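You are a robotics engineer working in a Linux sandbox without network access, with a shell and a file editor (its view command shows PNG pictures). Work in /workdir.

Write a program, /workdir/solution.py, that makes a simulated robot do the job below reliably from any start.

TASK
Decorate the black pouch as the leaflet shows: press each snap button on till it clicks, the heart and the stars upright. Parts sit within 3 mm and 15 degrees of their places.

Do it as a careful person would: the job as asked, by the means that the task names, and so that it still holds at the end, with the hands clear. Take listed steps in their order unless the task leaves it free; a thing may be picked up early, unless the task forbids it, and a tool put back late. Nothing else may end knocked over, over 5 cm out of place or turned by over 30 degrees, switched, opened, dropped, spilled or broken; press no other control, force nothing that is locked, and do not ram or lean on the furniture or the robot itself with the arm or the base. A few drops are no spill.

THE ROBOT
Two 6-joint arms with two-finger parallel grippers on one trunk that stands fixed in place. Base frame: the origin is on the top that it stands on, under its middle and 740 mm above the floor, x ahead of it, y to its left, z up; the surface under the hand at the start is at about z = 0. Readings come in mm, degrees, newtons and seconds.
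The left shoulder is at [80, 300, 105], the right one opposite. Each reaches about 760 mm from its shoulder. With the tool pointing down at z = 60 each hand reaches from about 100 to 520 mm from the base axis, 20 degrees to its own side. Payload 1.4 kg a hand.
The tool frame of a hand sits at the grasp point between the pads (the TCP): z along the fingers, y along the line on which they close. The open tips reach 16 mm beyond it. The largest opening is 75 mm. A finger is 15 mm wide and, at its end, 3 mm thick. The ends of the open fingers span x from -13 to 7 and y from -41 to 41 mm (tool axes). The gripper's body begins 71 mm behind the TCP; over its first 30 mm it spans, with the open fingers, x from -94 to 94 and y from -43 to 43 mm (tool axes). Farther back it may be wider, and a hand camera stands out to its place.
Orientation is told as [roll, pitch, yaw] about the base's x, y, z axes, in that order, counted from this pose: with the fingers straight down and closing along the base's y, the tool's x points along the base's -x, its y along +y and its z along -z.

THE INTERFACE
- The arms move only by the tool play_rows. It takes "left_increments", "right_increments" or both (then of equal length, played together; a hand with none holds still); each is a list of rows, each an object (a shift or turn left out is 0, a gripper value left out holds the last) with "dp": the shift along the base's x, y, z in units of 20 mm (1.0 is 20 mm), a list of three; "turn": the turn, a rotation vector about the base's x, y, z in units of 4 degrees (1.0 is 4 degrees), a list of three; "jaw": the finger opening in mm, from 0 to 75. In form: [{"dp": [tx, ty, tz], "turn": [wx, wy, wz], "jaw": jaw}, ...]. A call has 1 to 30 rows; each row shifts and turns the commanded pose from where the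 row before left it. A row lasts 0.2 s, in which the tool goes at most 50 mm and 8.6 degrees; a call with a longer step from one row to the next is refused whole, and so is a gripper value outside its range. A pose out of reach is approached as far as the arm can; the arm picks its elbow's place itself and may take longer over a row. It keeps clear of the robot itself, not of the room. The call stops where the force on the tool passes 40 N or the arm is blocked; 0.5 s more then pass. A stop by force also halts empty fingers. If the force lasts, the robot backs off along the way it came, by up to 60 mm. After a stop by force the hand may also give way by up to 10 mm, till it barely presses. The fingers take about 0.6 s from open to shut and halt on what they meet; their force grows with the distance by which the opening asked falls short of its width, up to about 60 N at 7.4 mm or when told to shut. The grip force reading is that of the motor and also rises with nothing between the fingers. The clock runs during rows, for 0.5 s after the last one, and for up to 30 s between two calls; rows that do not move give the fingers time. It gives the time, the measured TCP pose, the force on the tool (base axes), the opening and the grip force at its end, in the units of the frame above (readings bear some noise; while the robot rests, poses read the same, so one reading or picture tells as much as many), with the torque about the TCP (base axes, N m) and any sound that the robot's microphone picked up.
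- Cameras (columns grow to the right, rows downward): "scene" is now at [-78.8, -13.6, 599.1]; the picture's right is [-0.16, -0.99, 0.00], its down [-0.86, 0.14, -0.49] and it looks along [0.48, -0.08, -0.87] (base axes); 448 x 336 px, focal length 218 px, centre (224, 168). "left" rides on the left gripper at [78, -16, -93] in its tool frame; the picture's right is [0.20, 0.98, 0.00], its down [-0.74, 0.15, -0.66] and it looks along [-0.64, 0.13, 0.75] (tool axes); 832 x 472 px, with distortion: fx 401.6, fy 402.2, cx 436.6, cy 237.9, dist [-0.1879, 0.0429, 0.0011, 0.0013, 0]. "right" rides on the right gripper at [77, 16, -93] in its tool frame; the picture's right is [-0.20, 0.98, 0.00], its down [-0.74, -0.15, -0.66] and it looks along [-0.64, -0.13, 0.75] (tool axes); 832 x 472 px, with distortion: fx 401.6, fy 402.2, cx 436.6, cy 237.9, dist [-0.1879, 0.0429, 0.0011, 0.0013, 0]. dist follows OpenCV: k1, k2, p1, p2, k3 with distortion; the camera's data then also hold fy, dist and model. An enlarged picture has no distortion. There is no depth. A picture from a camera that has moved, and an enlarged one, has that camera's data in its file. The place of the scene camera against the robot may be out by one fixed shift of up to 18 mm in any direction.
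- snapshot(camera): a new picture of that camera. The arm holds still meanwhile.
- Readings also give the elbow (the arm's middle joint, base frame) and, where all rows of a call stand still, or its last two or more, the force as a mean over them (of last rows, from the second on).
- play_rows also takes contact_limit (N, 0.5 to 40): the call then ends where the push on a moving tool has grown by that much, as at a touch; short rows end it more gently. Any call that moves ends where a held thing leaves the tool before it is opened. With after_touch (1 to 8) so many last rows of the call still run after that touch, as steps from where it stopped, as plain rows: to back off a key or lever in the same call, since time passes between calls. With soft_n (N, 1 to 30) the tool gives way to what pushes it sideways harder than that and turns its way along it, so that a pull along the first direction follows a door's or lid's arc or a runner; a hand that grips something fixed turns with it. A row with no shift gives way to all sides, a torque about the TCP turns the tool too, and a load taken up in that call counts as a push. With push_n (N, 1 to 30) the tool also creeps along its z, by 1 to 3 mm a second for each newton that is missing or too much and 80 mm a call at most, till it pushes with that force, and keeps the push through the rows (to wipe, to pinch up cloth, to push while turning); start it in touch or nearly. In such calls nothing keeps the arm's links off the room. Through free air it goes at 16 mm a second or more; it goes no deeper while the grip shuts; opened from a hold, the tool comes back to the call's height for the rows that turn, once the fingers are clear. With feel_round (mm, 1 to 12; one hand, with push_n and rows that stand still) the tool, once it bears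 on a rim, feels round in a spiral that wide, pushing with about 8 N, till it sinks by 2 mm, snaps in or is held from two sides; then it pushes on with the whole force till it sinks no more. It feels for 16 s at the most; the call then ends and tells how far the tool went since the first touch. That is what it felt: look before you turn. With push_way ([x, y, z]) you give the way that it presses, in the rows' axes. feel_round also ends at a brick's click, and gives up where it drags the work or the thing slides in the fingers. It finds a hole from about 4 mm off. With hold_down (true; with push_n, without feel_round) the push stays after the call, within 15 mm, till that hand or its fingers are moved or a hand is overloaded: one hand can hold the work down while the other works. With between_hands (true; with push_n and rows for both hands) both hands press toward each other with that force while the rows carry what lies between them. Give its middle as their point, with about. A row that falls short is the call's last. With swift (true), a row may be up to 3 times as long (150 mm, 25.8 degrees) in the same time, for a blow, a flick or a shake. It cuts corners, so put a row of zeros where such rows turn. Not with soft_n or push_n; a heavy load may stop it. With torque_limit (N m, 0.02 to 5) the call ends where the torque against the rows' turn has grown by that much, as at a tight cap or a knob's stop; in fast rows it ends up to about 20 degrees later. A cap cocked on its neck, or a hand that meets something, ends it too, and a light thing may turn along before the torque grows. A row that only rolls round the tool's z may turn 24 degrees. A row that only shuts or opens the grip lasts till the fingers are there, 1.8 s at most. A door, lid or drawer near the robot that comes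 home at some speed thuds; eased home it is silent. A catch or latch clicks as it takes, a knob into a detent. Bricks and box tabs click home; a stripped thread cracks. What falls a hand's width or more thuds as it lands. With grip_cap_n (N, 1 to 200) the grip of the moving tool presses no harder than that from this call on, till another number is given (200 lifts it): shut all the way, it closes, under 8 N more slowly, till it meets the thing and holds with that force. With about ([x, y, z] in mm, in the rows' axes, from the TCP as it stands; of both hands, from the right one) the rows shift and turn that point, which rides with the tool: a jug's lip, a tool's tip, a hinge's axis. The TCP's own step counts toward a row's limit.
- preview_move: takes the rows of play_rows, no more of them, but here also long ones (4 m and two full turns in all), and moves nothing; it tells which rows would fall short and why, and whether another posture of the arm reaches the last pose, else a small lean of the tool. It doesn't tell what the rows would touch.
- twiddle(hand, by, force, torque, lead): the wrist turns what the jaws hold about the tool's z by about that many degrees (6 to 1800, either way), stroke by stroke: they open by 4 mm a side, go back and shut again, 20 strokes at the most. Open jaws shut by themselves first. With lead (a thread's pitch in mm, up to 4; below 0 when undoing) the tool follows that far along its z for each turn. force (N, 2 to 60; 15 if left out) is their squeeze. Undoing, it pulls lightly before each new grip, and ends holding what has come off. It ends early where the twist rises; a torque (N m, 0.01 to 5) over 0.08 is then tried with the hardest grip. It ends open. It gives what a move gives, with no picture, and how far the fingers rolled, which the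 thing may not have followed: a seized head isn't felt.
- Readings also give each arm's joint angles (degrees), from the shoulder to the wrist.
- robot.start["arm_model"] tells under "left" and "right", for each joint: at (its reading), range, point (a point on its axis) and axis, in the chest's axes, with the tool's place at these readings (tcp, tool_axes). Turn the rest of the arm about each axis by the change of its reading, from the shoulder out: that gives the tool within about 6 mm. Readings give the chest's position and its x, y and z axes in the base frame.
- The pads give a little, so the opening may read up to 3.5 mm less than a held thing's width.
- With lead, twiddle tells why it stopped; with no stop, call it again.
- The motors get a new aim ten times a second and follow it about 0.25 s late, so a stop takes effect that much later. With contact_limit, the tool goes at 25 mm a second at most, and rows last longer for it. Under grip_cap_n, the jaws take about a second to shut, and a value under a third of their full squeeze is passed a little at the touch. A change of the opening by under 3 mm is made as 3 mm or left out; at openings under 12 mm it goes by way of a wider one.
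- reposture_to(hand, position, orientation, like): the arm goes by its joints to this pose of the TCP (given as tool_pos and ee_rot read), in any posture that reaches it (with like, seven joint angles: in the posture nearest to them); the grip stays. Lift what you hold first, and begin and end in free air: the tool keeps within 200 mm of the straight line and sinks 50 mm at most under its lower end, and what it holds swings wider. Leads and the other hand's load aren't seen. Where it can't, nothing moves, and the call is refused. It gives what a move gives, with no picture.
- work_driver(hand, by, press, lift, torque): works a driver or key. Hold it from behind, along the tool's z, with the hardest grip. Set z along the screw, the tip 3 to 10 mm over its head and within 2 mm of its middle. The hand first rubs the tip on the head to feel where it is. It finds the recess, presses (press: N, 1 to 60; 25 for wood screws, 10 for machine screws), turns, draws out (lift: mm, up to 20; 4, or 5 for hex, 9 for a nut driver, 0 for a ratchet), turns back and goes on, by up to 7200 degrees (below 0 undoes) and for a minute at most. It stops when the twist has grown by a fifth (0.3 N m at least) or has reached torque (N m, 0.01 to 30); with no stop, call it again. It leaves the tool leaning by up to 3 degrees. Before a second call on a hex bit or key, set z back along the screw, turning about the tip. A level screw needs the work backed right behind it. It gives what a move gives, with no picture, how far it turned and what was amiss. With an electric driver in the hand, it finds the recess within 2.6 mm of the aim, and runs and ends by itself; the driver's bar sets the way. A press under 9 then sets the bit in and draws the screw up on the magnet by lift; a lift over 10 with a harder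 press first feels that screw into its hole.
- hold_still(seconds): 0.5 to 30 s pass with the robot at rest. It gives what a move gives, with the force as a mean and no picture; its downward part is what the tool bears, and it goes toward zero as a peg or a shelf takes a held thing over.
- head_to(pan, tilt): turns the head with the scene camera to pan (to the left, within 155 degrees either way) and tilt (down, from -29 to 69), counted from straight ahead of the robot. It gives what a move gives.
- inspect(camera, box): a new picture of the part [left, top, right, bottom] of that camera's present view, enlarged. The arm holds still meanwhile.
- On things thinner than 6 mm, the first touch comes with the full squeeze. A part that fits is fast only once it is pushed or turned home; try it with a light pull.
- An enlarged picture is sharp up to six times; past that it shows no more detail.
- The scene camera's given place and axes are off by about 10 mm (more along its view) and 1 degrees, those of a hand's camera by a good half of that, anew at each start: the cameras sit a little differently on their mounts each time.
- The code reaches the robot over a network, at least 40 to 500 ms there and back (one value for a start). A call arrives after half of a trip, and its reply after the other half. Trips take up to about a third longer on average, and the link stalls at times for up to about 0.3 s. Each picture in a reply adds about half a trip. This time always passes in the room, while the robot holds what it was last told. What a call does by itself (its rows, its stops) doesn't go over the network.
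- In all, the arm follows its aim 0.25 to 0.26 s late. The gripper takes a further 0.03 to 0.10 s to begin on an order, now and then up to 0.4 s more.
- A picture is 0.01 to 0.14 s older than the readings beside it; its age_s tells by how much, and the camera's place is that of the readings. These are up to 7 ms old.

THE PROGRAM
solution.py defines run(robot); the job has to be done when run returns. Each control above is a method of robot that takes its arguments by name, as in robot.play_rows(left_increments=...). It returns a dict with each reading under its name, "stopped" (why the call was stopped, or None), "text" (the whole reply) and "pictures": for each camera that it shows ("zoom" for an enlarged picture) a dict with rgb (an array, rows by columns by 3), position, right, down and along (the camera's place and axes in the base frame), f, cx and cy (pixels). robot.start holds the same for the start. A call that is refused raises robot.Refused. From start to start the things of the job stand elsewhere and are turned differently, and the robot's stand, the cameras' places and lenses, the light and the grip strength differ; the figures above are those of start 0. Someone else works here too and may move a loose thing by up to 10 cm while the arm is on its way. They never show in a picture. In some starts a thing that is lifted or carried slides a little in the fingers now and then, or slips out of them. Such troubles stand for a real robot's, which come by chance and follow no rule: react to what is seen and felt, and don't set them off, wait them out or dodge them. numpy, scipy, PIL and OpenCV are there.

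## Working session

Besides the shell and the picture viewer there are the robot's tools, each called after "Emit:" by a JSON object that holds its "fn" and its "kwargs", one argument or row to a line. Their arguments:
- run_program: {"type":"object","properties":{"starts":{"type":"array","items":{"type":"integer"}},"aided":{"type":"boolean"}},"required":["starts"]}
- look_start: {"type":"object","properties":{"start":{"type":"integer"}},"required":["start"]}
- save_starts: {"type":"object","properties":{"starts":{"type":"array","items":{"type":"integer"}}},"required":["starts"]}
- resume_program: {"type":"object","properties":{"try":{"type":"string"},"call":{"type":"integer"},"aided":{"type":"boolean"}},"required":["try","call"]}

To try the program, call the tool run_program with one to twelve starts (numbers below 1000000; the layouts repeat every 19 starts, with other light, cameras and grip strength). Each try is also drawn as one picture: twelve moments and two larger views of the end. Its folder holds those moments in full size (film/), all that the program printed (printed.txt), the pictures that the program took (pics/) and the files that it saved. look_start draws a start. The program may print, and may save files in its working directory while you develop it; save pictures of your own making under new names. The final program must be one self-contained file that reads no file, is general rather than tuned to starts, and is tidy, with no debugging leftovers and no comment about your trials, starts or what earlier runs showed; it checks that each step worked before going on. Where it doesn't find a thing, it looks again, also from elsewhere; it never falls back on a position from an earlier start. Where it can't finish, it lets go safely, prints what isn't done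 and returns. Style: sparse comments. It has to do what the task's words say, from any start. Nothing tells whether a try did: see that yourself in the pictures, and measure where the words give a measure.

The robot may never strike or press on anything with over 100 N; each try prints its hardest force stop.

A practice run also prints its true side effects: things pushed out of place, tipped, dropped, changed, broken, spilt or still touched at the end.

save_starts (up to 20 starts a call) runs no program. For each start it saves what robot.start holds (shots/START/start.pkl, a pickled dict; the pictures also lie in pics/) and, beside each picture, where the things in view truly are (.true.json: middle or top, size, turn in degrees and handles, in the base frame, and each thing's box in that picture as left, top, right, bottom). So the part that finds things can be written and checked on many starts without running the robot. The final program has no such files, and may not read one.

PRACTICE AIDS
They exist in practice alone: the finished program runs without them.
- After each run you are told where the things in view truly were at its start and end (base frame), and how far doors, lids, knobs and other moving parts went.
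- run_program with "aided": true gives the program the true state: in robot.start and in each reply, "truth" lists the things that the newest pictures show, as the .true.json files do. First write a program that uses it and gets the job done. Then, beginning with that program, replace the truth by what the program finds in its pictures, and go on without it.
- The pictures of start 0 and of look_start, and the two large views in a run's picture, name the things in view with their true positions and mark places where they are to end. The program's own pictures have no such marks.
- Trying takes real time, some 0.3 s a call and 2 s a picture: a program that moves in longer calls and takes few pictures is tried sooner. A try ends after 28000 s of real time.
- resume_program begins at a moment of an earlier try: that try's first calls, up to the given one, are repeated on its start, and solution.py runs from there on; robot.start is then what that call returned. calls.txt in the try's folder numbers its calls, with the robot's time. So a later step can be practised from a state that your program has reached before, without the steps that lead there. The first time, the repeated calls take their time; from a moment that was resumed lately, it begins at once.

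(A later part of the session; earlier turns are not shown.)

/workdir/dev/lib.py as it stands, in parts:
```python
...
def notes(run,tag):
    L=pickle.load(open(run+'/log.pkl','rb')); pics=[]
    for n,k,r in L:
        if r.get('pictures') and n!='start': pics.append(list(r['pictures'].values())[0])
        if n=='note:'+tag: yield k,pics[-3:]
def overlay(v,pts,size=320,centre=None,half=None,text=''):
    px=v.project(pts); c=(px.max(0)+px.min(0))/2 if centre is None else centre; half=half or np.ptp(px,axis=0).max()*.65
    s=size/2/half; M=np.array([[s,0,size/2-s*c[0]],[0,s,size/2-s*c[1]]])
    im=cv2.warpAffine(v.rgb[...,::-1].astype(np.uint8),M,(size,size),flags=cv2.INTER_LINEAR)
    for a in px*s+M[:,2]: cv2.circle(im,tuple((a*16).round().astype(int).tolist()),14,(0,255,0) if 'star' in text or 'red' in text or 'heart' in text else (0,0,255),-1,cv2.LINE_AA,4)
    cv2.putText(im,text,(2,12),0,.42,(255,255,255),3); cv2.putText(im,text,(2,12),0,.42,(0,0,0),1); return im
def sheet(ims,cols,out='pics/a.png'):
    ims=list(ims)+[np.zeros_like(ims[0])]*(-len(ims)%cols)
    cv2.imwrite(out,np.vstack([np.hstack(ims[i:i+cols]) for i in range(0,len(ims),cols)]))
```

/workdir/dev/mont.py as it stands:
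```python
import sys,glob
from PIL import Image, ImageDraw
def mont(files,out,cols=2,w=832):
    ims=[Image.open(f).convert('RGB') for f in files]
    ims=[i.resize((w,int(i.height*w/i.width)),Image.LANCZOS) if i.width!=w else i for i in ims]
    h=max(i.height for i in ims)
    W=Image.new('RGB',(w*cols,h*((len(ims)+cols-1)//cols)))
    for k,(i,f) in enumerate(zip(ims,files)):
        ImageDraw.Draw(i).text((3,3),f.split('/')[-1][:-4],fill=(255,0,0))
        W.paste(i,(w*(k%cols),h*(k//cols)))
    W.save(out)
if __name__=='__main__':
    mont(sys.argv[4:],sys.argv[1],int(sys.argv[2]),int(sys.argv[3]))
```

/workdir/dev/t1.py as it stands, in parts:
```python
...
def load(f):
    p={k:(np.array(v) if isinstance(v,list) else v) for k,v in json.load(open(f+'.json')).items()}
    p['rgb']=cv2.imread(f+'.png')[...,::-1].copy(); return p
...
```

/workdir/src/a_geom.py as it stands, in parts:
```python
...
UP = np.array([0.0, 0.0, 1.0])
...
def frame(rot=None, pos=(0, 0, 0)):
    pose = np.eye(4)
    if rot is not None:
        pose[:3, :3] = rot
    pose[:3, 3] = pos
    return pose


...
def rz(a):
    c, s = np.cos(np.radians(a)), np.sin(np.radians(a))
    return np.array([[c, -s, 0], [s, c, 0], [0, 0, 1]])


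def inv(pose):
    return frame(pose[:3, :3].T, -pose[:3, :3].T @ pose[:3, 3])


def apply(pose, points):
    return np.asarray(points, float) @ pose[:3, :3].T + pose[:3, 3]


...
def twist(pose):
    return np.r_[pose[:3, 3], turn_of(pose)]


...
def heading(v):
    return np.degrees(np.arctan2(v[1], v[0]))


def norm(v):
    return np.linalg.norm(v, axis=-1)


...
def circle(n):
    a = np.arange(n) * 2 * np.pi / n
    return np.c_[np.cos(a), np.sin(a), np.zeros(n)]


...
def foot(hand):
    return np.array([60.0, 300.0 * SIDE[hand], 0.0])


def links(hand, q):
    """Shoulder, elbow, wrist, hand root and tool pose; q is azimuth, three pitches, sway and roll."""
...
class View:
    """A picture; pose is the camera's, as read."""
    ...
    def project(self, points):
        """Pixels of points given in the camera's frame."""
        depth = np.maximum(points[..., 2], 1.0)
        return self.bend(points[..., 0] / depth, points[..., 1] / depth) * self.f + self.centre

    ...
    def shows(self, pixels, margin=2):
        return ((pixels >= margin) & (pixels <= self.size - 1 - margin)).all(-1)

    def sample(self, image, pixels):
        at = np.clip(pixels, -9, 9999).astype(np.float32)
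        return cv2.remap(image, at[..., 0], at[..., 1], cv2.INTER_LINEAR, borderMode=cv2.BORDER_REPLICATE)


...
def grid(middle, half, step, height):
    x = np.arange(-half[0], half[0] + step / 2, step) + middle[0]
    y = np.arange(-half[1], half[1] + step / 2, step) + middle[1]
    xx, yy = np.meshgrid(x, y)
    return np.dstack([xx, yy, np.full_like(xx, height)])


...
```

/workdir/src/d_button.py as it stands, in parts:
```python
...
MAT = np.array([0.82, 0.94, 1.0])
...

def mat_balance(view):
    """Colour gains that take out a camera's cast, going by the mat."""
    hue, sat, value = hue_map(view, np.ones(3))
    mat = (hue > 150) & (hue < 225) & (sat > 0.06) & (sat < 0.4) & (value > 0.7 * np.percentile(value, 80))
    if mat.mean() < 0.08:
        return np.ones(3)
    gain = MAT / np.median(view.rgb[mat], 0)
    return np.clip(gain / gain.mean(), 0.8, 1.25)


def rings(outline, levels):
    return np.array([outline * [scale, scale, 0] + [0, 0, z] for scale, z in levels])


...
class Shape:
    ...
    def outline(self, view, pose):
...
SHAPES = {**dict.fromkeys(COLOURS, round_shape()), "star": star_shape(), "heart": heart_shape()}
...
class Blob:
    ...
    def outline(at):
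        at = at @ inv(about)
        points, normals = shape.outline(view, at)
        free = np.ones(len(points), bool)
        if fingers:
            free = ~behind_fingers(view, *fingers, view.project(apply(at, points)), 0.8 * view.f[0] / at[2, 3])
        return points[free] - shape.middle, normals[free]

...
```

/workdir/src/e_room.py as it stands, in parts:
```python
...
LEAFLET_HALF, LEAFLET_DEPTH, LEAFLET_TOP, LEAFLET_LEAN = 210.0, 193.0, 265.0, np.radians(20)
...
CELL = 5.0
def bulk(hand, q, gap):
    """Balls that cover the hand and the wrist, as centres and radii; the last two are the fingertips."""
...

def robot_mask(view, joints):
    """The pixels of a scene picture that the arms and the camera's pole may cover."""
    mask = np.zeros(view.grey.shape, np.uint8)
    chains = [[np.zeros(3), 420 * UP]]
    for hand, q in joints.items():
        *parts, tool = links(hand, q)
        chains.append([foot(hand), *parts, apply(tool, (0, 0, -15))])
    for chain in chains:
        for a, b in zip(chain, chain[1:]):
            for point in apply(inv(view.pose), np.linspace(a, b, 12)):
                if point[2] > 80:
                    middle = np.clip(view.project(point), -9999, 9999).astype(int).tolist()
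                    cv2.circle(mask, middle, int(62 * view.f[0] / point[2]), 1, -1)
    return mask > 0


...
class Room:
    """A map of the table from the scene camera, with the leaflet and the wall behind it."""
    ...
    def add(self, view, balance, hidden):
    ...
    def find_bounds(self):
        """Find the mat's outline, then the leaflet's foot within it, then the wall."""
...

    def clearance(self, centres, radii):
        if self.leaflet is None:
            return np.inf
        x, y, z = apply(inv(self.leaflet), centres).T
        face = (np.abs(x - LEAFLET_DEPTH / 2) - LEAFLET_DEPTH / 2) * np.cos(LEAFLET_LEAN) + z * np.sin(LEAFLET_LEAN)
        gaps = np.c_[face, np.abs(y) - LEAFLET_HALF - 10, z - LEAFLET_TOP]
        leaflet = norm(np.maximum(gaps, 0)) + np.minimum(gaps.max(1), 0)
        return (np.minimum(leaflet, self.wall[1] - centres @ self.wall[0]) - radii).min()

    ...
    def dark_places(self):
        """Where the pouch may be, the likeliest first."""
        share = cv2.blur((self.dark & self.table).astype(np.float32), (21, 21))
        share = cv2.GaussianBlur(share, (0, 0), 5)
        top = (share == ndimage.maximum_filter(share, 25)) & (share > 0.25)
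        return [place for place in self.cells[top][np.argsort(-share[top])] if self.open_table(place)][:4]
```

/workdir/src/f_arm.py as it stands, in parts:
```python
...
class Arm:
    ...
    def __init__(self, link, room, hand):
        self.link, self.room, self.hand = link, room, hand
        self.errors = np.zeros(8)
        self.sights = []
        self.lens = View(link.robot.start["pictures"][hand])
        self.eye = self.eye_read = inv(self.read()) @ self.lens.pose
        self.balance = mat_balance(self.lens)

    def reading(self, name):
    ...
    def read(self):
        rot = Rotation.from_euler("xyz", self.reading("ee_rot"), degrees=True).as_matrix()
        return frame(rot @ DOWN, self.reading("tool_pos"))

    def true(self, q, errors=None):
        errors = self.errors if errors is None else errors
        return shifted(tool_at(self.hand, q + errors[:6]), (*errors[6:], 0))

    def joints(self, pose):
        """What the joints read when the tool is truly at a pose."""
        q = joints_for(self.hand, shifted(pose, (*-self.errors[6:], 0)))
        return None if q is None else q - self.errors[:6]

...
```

View /workdir/runs/017_start17/film.png

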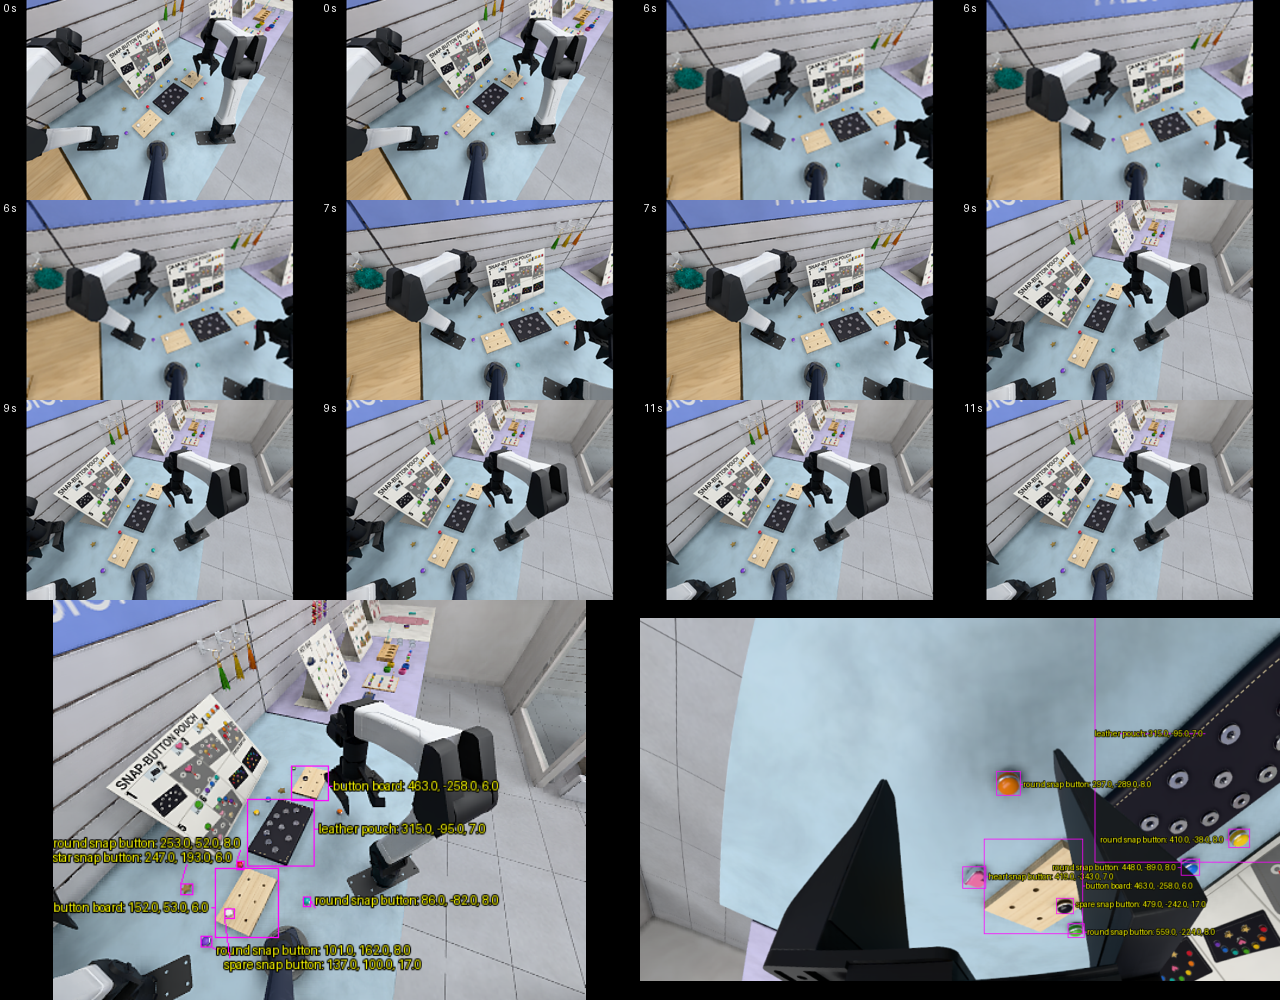

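```bash
cd /workdir && cat > dev/t16.py <<'EOF'
exec(open('dev/lib.py').read())
ims=[]
for run in sys.argv[1:]:
    L=pickle.load(open(run+'/log.pkl','rb')); bal=mat_balance(View(L[0][2]['pictures']['scene'])); room=Room()
    for k,p in notes(run,'scene'):
        if k['zoom']==1: v=View(p[-1]); room.add(v,bal,robot_mask(v,k['J']))
    t=time.time(); ok=room.find_bounds(); t=time.time()-t
    T={t['name']:t for t in L[0][2]['truth']}
    im=np.zeros((*room.mat.shape,3),np.uint8)+60; im[room.mat]=(230,200,150); im[room.paper]=255; im[room.dark]=0; im[~room.table]//=2
    px=lambda p:tuple(np.rint((np.array(p)[:2]-room.cells[0,0,:2])/CELL).astype(int).tolist())
    if ok:
        cv2.line(im,px(apply(room.leaflet,(0,-210,0))),px(apply(room.leaflet,(0,210,0))),(0,0,255),1)
        n,d=room.wall; a=np.cross(n,UP); cv2.line(im,px(n*d-a*900),px(n*d+a*900),(0,255,255),1)
        l=T.get('leaflet')
        if l:
            Lt=frame(rz(l['yaw']+90),[*l['centre'][:2],0])@frame(None,(-96.5,0,0)); print(run,twist(inv(Lt)@room.leaflet)[[0,1,5]],'wall',round(heading(n)),round(d),'%.1fs'%t)
    for p in room.dark_places(): cv2.circle(im,px(p),3,(0,255,0),-1)
    ims.append(np.ascontiguousarray(np.rot90(im[:,:],1)[:,::-1]))
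sheet(ims,4)
EOF
python3 dev/t16.py runs/017_start{0,7,11,17}; python3 dev/mont.py pics/b.png 3 448 runs/017_start17/pics/*scene*.png runs/017_start0/pics/*zoom*.png; ls runs/017_start17/pics
```

```text
runs/017_start0 [14.08 -9.61 -0.5 ] wall -4 1098 0.2s
runs/017_start7 [ -2.66 -12.74  -1.5 ] wall -1 705 0.2s
runs/017_start11 [10.98 14.8   1.5 ] wall 1 725 0.3s
runs/017_start17 [ 471.68   88.37 -103.  ] wall -70 907 0.3s
000_left.json
000_left.png
000_right.json
000_right.png
000_scene.json
000_scene.png
005_scene.json
005_scene.png
007_scene.json
007_scene.png
```

View /workdir/pics/a.png

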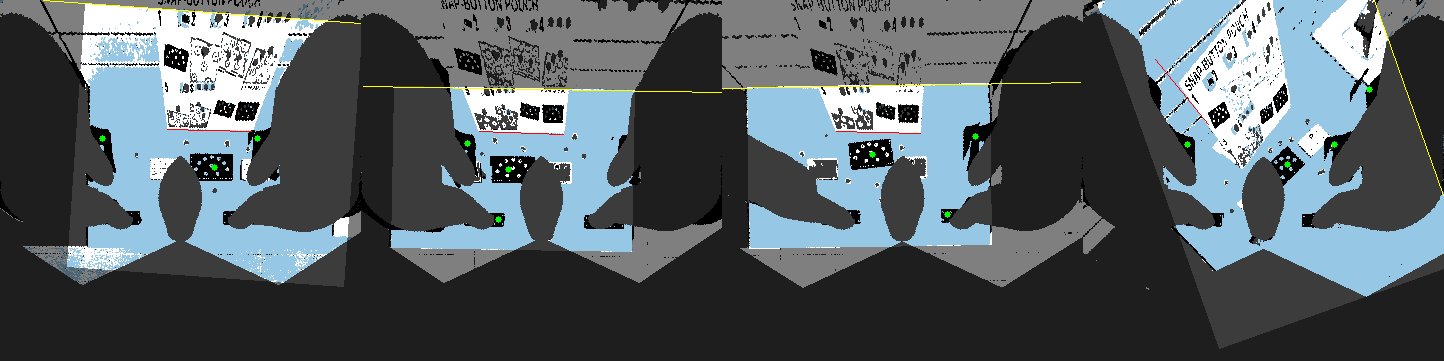

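View /workdir/pics/b.png

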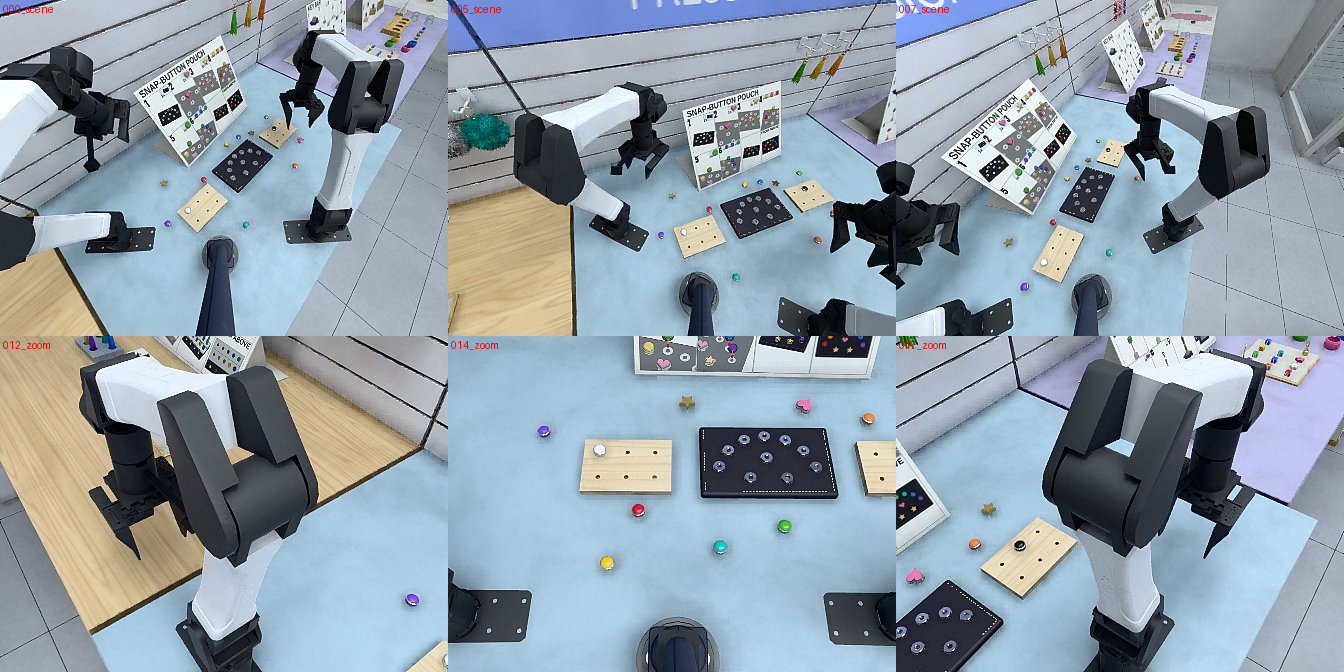

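```bash
cd /workdir && cat > dev/t17.py <<'EOF'
exec(open('dev/lib.py').read())
def lc(rgb):
    l=np.log(np.asarray(rgb,float)+6); return np.stack([l[...,2]-l[...,0], l[...,1]-(l[...,0]+l[...,2])/2, l.mean(-1)],-1)
for s in range(19):
    S=pickle.load(open(f'shots/{s}/start.pkl','rb')); v=View(S['pictures']['scene'])
    T={t['name']:t for t in json.load(open(f'shots/{s}/pics/000_scene.true.json'))['things']}
    at=lambda P: (lambda px: v.sample(v.rgb,px[None])[0][v.shows(px)])(v.project(apply(inv(v.pose),P.reshape(-1,3))))
    m=lc(at(grid((110,0),(60,200),10,0))); ref=np.median(m,0)
    l=T['leaflet']; Lt=frame(rz(l['yaw']+90),[*l['centre'][:2],0])
    g=grid((0,0),(50,400),10,0); wall=apply(Lt,np.stack([np.full(g.shape[:2],130.),g[...,1],g[...,0]+70],-1)); wall=wall[np.abs(g[...,1])>270]
    far=apply(Lt,grid((-60,0),(40,450),10,0)); far=far[np.abs(grid((0,0),(40,450),10,0)[...,1])>260]
    pap=apply(Lt,np.array([(-96+z*.364,y,z) for y in range(-200,200,10) for z in range(5,250,10)])); p=lc(at(pap)); p=p[p[:,2]>np.percentile(p[:,2],65)]
    print(s,ref,np.percentile(m[:,0],[20,80])-ref[0],'far',np.median(lc(at(far)),0)-ref,'wall',np.median(lc(at(wall)),0)-ref,'paper',np.median(p,0)-ref)
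EOF
python3 dev/t17.py
```

```text
0 [0.28 0.03 5.24] [-0.  0.] far [ 0.01  0.   -0.11] wall [-0.15 -0.04 -0.14] paper [-0.23 -0.02  0.14]
1 [0.21 0.06 5.36] [-0.01  0.01] far [ 0.01  0.   -0.33] wall [-0.15 -0.04 -0.2 ] paper [-0.22 -0.02  0.12]
2 [0.18 0.04 5.24] [-0.01  0.01] far [ 0.   -0.   -0.22] wall [-0.15 -0.04 -0.15] paper [-0.22 -0.02  0.05]Traceback (most recent call last):
  File "/workdir/dev/t17.py", line 9, in <module>
    l=T['leaflet']; Lt=frame(rz(l['yaw']+90),[*l['centre'][:2],0])
      ~^^^^^^^^^^^
KeyError: 'leaflet'
```

```bash
cd /workdir && cat >> dev/lib.py <<'EOF'
def truth_of(s):
    "all things known for a layout, from the saved starts and survey runs"
    out=[]
    def add(ts):
        for t in ts:
            if not any(o['name']==t['name'] and norm(np.array(o['centre'])-t['centre'])<8 for o in out): out.append(t)
    for f in glob.glob(f'shots/{s%19}/pics/*.true.json'): add(json.load(open(f))['things'])
    for f in glob.glob(f'runs/01[789]_start{s%19}/log.pkl'):
        for n,k,r in pickle.load(open(f,'rb')): add(r.get('truth') or [])
    return out
EOF
sed -i "s/T={t\['name'\]:t for t in json.*/T={t['name']:t for t in truth_of(s)}\n    if 'leaflet' not in T: continue/" dev/t17.py; python3 dev/t17.py 2>&1 | tail -16
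```

```text
1 [0.21 0.06 5.36] [-0.01  0.01] far [ 0.01  0.   -0.33] wall [-0.15 -0.04 -0.2 ] paper [-0.22 -0.02  0.12]
2 [0.18 0.04 5.24] [-0.01  0.01] far [ 0.   -0.   -0.22] wall [-0.15 -0.04 -0.15] paper [-0.22 -0.02  0.05]
4 [0.12 0.06 5.36] [-0.01  0.01] far [ 0.01  0.   -0.2 ] wall [-0.14 -0.02 -0.28] paper [-0.22 -0.02  0.06]
5 [0.15 0.04 5.29] [-0.01  0.01] far [ 0.01  0.   -0.25] wall [-0.16 -0.04 -0.17] paper [-0.22 -0.02  0.16]
6 [0.16 0.02 5.19] [-0.01  0.01] far [ 0.02  0.   -0.33] wall [-0.12 -0.04 -0.45] paper [-0.22 -0.02  0.14]
7 [0.18 0.04 5.28] [-0.01  0.01] far [ 0.02  0.   -0.26] wall [-0.14 -0.04 -0.17] paper [-0.22 -0.02  0.12]
8 [0.29 0.05 5.32] [-0.01  0.01] far [ 0.03  0.   -0.22] wall [-0.13 -0.03 -0.28] paper [-0.22 -0.02  0.07]
9 [0.12 0.03 5.24] [-0.01  0.  ] far [ 0.02  0.   -0.23] wall [-0.14 -0.04 -0.22] paper [-0.22 -0.02  0.13]
11 [0.13 0.02 5.29] [-0.01  0.  ] far [ 0.01  0.   -0.17] wall [-0.14 -0.04 -0.19] paper [-0.22 -0.02  0.12]
12 [0.1  0.05 5.19] [-0.01  0.01] far [ 0.01  0.   -0.12] wall [-0.16 -0.03 -0.23] paper [-0.23 -0.02  0.18]
13 [0.21 0.04 5.25] [-0.01  0.01] far [ 0.   -0.   -0.13] wall [-0.15 -0.03 -0.59] paper [-0.23 -0.02  0.01]
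14 [0.21 0.02 5.1 ] [-0.01  0.01] far [ 0.  -0.  -0.1] wall [-0.16 -0.04 -0.32] paper [-0.24 -0.02  0.11]
15 [0.12 0.04 5.14] [-0.01  0.01] far [ 0.01  0.   -0.3 ] wall [-0.2  -0.04 -0.28] paper [-0.23 -0.02  0.1 ]
16 [0.22 0.02 5.07] [-0.01  0.01] far [ 0.01  0.   -0.15] wall [-0.17 -0.04 -0.06] paper [-0.24 -0.02  0.16]
17 [0.26 0.04 5.25] [-0.25  0.01] far [0.02 0.   0.02] wall [-0.15 -0.03 -0.16] paper [-0.22 -0.02  0.2 ]
18 [0.08 0.05 5.2 ] [-0.01  0.01] far [ 0.01  0.   -0.07] wall [-0.21 -0.02 -0.7 ] paper [-0.22 -0.02  0.18]
```

```bash
cd /workdir && python3 - <<'EOF'
exec(open('dev/lib.py').read())
def lc(rgb):
    l=np.log(np.asarray(rgb,float)+6); return np.stack([l[...,2]-l[...,0], l[...,1]-(l[...,0]+l[...,2])/2, l.mean(-1)],-1)
for run in ['runs/017_start0','runs/017_start7','runs/012_start5','runs/010_start9']:
    L=pickle.load(open(run+'/log.pkl','rb')); out=[]
    for n,k,r in L[:90]:
        for c,p in (r.get('pictures') or {}).items():
            if n=='start' and c=='left': continue
            v=View(p); l=lc(cv2.GaussianBlur(v.rgb,(0,0),2)).reshape(-1,3); l=l[(l[:,0]>.07)&(l[:,0]<.4)&(l[:,1]>0)&(l[:,2]>4.7)]
            if len(l)>9000:
                h,e=np.histogram(l[:,0],33,(.07,.4)); m=e[h.argmax()]+.005; out.append('%s %.2f %.2f %.1f'%(c[0],m,np.median(l[np.abs(l[:,0]-m)<.02,1]),np.median(l[:,2])))
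    print(run,' | '.join(out[:16]))
EOF
```

```text
runs/017_start0 s 0.29 0.03 5.2 | r 0.32 0.03 5.3 | s 0.29 0.03 5.2 | s 0.29 0.03 5.2 | z 0.30 0.03 5.3 | z 0.29 0.03 5.3 | z 0.29 0.03 5.3
runs/017_start7 s 0.20 0.04 5.2 | r 0.18 0.03 5.1 | s 0.20 0.04 5.2 | s 0.18 0.04 5.2 | z 0.18 0.04 5.2 | z 0.18 0.04 5.3 | z 0.20 0.04 5.3
runs/012_start5 s 0.16 0.04 5.3 | r 0.18 0.04 5.2 | r 0.18 0.04 5.1 | z 0.18 0.04 5.1 | r 0.18 0.04 5.3 | r 0.18 0.04 5.1 | r 0.18 0.04 5.2 | r 0.18 0.04 5.2 | z 0.20 0.04 5.1 | r 0.18 0.04 5.2 | z 0.20 0.04 5.1 | r 0.18 0.04 5.2 | z 0.21 0.04 5.1 | r 0.18 0.04 5.2 | z 0.21 0.04 5.1 | r 0.18 0.04 5.2
runs/010_start9 s 0.12 0.03 5.2 | r 0.18 0.03 5.4 | r 0.18 0.03 5.3 | z 0.18 0.03 5.2 | z 0.18 0.03 5.3 | z 0.18 0.03 5.3 | r 0.18 0.03 5.3 | z 0.18 0.03 5.3 | r 0.17 0.03 5.3 | z 0.18 0.03 5.4 | r 0.16 0.03 5.3 | z 0.18 0.03 5.2 | r 0.18 0.03 5.3 | z 0.17 0.03 5.4 | r 0.18 0.03 5.3 | z 0.18 0.03 5.2
```

```bash
cd /workdir && python3 - <<'EOF'
s=open('src/d_button.py').read()
a=s.index('def mat_balance'); b=s.index('def rings(')
s=s[:a]+'''def mat_balance(view, camera, places):
    """Colour gains that take out a camera's cast, going by places where there is mostly mat."""
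    pixels = view.project(apply(inv(camera), places))
    colours = view.sample(view.rgb, pixels[None])[0][view.shows(pixels)] + 6
    if len(colours) < 50:
        return np.ones(3)
    colours = colours[colours.sum(1) > 0.6 * np.percentile(colours.sum(1), 90)]
    blue = np.log(colours[:, 2] / colours[:, 0])
    gain = MAT / np.median(colours[np.abs(blue - np.percentile(blue, 70, method="nearest")) < 0.04], 0)
    return gain / gain.mean()


def tints(view, balance):
    """How much bluer and greener than the mat each pixel is, and its brightness, as logarithms."""
    r, g, b = np.log((cv2.GaussianBlur(view.rgb, (0, 0), 0.7) + 6) * balance / MAT).transpose(2, 0, 1)
    return b - r, g - (r + b) / 2, (r + g + b) / 3


def mat_map(tint):
    tinted = (np.abs(tint[0] - 0.02) < 0.085) & (np.abs(tint[1]) < 0.04)
    return tinted & (tint[2] > np.percentile(tint[2][tinted], 75) - 0.9) if tinted.any() else tinted


'''+s[b:]
open('src/d_button.py','w').write(s)
s=open('src/e_room.py').read()
a=s.index('def robot_mask'); b=s.index('    def clearance')
s=s[:a]+'''def skeleton(hand, q):
    """Balls that cover a whole arm."""
    shoulder, elbow, wrist, root, _ = links(hand, q)
    centres, radii = bulk(hand, q, 75)
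    rods = np.r_[np.linspace(foot(hand), shoulder, 4), np.linspace(shoulder, elbow, 9), np.linspace(elbow, wrist, 9), [root]]
    return np.r_[rods, centres], np.r_[np.full(len(rods), 48.0), radii]


def robot_mask(view, joints):
    """The pixels of a scene picture that the arms and the camera's pole may cover."""
    mask = np.zeros(view.grey.shape, np.uint8)
    parts = [(np.linspace((0, 0, 0), (-110, 0, 450), 16), np.full(16, 40.0))]
    for hand, q in joints.items():
        parts += [skeleton(hand, q), (foot(hand) + np.outer([-70, -35, 35, 70], (0, 1, 0)), np.full(4, 40.0))]
    for centres, radii in parts:
        for point, radius in zip(apply(inv(view.pose), centres), radii):
            if point[2] > 80:
                middle = np.clip(view.project(point), -9999, 9999).astype(int).tolist()
                cv2.circle(mask, middle, int((radius + 16) * view.f[0] * norm(point) / point[2] ** 2), 1, -1)
    return mask > 0


class Room:
    """A map of the table from the scene camera, with the leaflet and the wall behind it."""

    def __init__(self):
        self.cells = grid((250, 0), (900, 900), CELL, 0)
        self.seen, self.mat, self.pale, self.dark = np.zeros((4, *self.cells.shape[:2]), bool)
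        self.table = np.ones_like(self.mat)
        self.leaflet = self.wall = None

    def at(self, layer, points):
        index = np.rint((np.asarray(points)[..., :2] - self.cells[0, 0, :2]) / CELL).astype(int)
        index = np.clip(index, 0, len(self.cells) - 1)
        return layer[index[..., 1], index[..., 0]]

    def add(self, view, balance, hidden):
        local = apply(inv(view.pose), self.cells)
        pixels = view.project(local)
        tint = tints(view, balance)
        mat = mat_map(tint)
        level = tint[2] - np.median(tint[2][mat] if mat.any() else tint[2])
        seen = view.shows(pixels) & (local[..., 2] > 50) & (view.sample(hidden.astype(np.float32), pixels) == 0)
        pale = ~mat & (level > -0.7) & (np.abs(tint[0] + 0.2) < 0.13)
        self.seen |= seen
        for layer, image in ((self.mat, mat), (self.pale, pale), (self.dark, level < -0.85)):
            layer[seen] = view.sample(image.astype(np.float32), pixels)[seen] > 0.5

    def find_bounds(self):
        """Find the mat's outline, then the leaflet's foot within it, then the wall."""
        solid = cv2.morphologyEx(self.mat.astype(np.uint8), cv2.MORPH_OPEN, np.ones((7, 7)))
        count, labels = cv2.connectedComponents(cv2.dilate(solid, np.ones((25, 25))))
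        if count < 2:
            return False
        solid = (solid > 0) & (labels == 1 + np.bincount(labels[solid > 0])[1:].argmax())
        hull = cv2.convexHull(cv2.findNonZero(solid.astype(np.uint8)))
        self.table = cv2.fillConvexPoly(np.zeros(solid.shape, np.uint8), hull, 1) > 0
        inner = ndimage.distance_transform_edt(self.table) * CELL > 45
        level = np.select([self.pale, self.mat, self.seen], [1, -1, -0.5], 0).astype(np.float32)
        best = 0.25, None
        for way in np.arange(-90, 90.1, 1.5):
            points = grid((450, 0), (350, 800), CELL, 0) @ rz(way).T
            strip = cv2.blur(self.at(level, points), (3, int(2 * LEAFLET_HALF / CELL) + 1))
            step = (strip[:, 4:] - strip[:, :-4]) / 2 * self.at(inner, points[:, 2:-2])
            k = np.unravel_index(step.argmax(), step.shape)
            if step[k] > best[0]:
                best = step[k], frame(rz(way), points[:, 2:-2][k])
        if best[1] is None:
            return False
        self.leaflet = best[1]
        ways = [self.leaflet[:3, :3] @ rz(a)[:, 0] for a in np.arange(-16, 16.1, 1)]
        depths = [self.cells[solid] @ way for way in ways]
        k = np.argmax([(depth > depth.max() - 15).sum() for depth in depths])
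        self.wall = ways[k], max(depths[k].max(), self.leaflet[:3, 3] @ ways[k] + LEAFLET_DEPTH)
        return True

'''+s[b:]
s=s.replace("np.minimum(leaflet, self.wall[1] - centres @ self.wall[0])","np.minimum(leaflet, self.wall[1] - 15 - centres @ self.wall[0])")
open('src/e_room.py','w').write(s)
s=open('src/f_arm.py').read()
s=s.replace("        self.balance = mat_balance(self.lens)\n","        self.balance = np.ones(3)\n")
open('src/f_arm.py','w').write(s)
s=open('dev/t16.py').read()
s=s.replace("bal=mat_balance(View(L[0][2]['pictures']['scene']))","v=View(L[0][2]['pictures']['scene']); bal=mat_balance(v,v.pose,grid((110,0),(60,200),8,0).reshape(-1,3))").replace('room.paper','room.pale').replace("L[0][2]['truth']","truth_of(int(run.split('start')[1]))")
open('dev/t16.py','w').write(s)
EOF
python3 dev/t16.py runs/017_start{0,7,11,17}
```

```text
runs/017_start0 [ 14.04 -14.61  -0.5 ] wall 0 723 0.2s
runs/017_start7 [ -2.66 -12.74  -1.5 ] wall -2 704 0.2s
runs/017_start11 [10.98 14.8   1.5 ] wall 0 722 0.2s
runs/017_start17 [-7.45  9.39 -1.  ] wall 44 543 0.2s
```

View /workdir/pics/a.png

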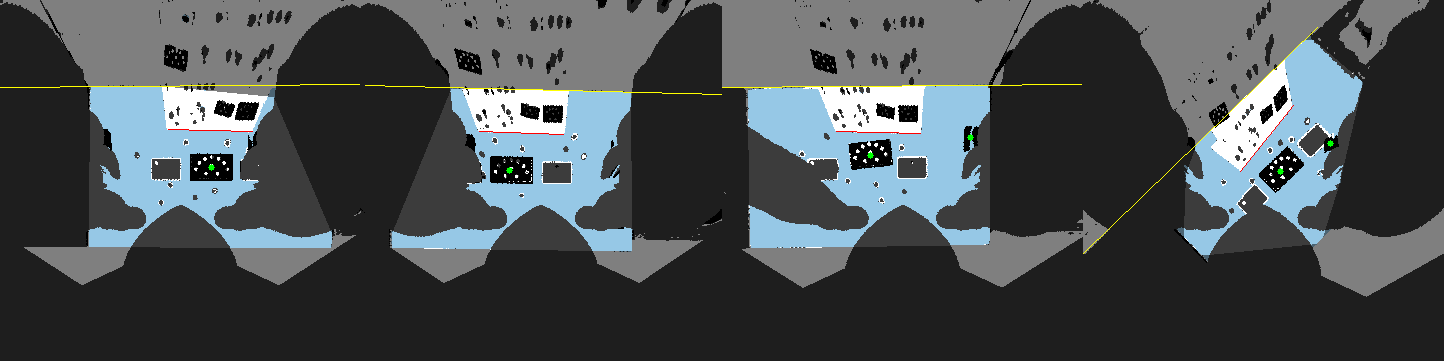

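```bash
cd /workdir && python3 - <<'EOF'
exec(open('dev/lib.py').read())
ims=[]
for run in ['runs/010_start9','runs/010_start15','runs/011_start5','runs/012_start5']:
    for k,p in notes(run,'fit'):
        if k['kind'] in('star','heart') or (k.get('fingers') and len(ims)%7==0):
            v=View(p[-1]); pts,_=SHAPES[k['kind']].outline(v,k['pose']); ims.append(overlay(v,apply(k['pose'],pts),200,text='%s %.2f'%(k['kind'],k['q'])))
print(len(ims)); sheet(ims[:28],7)
EOF
```

```text
11
```

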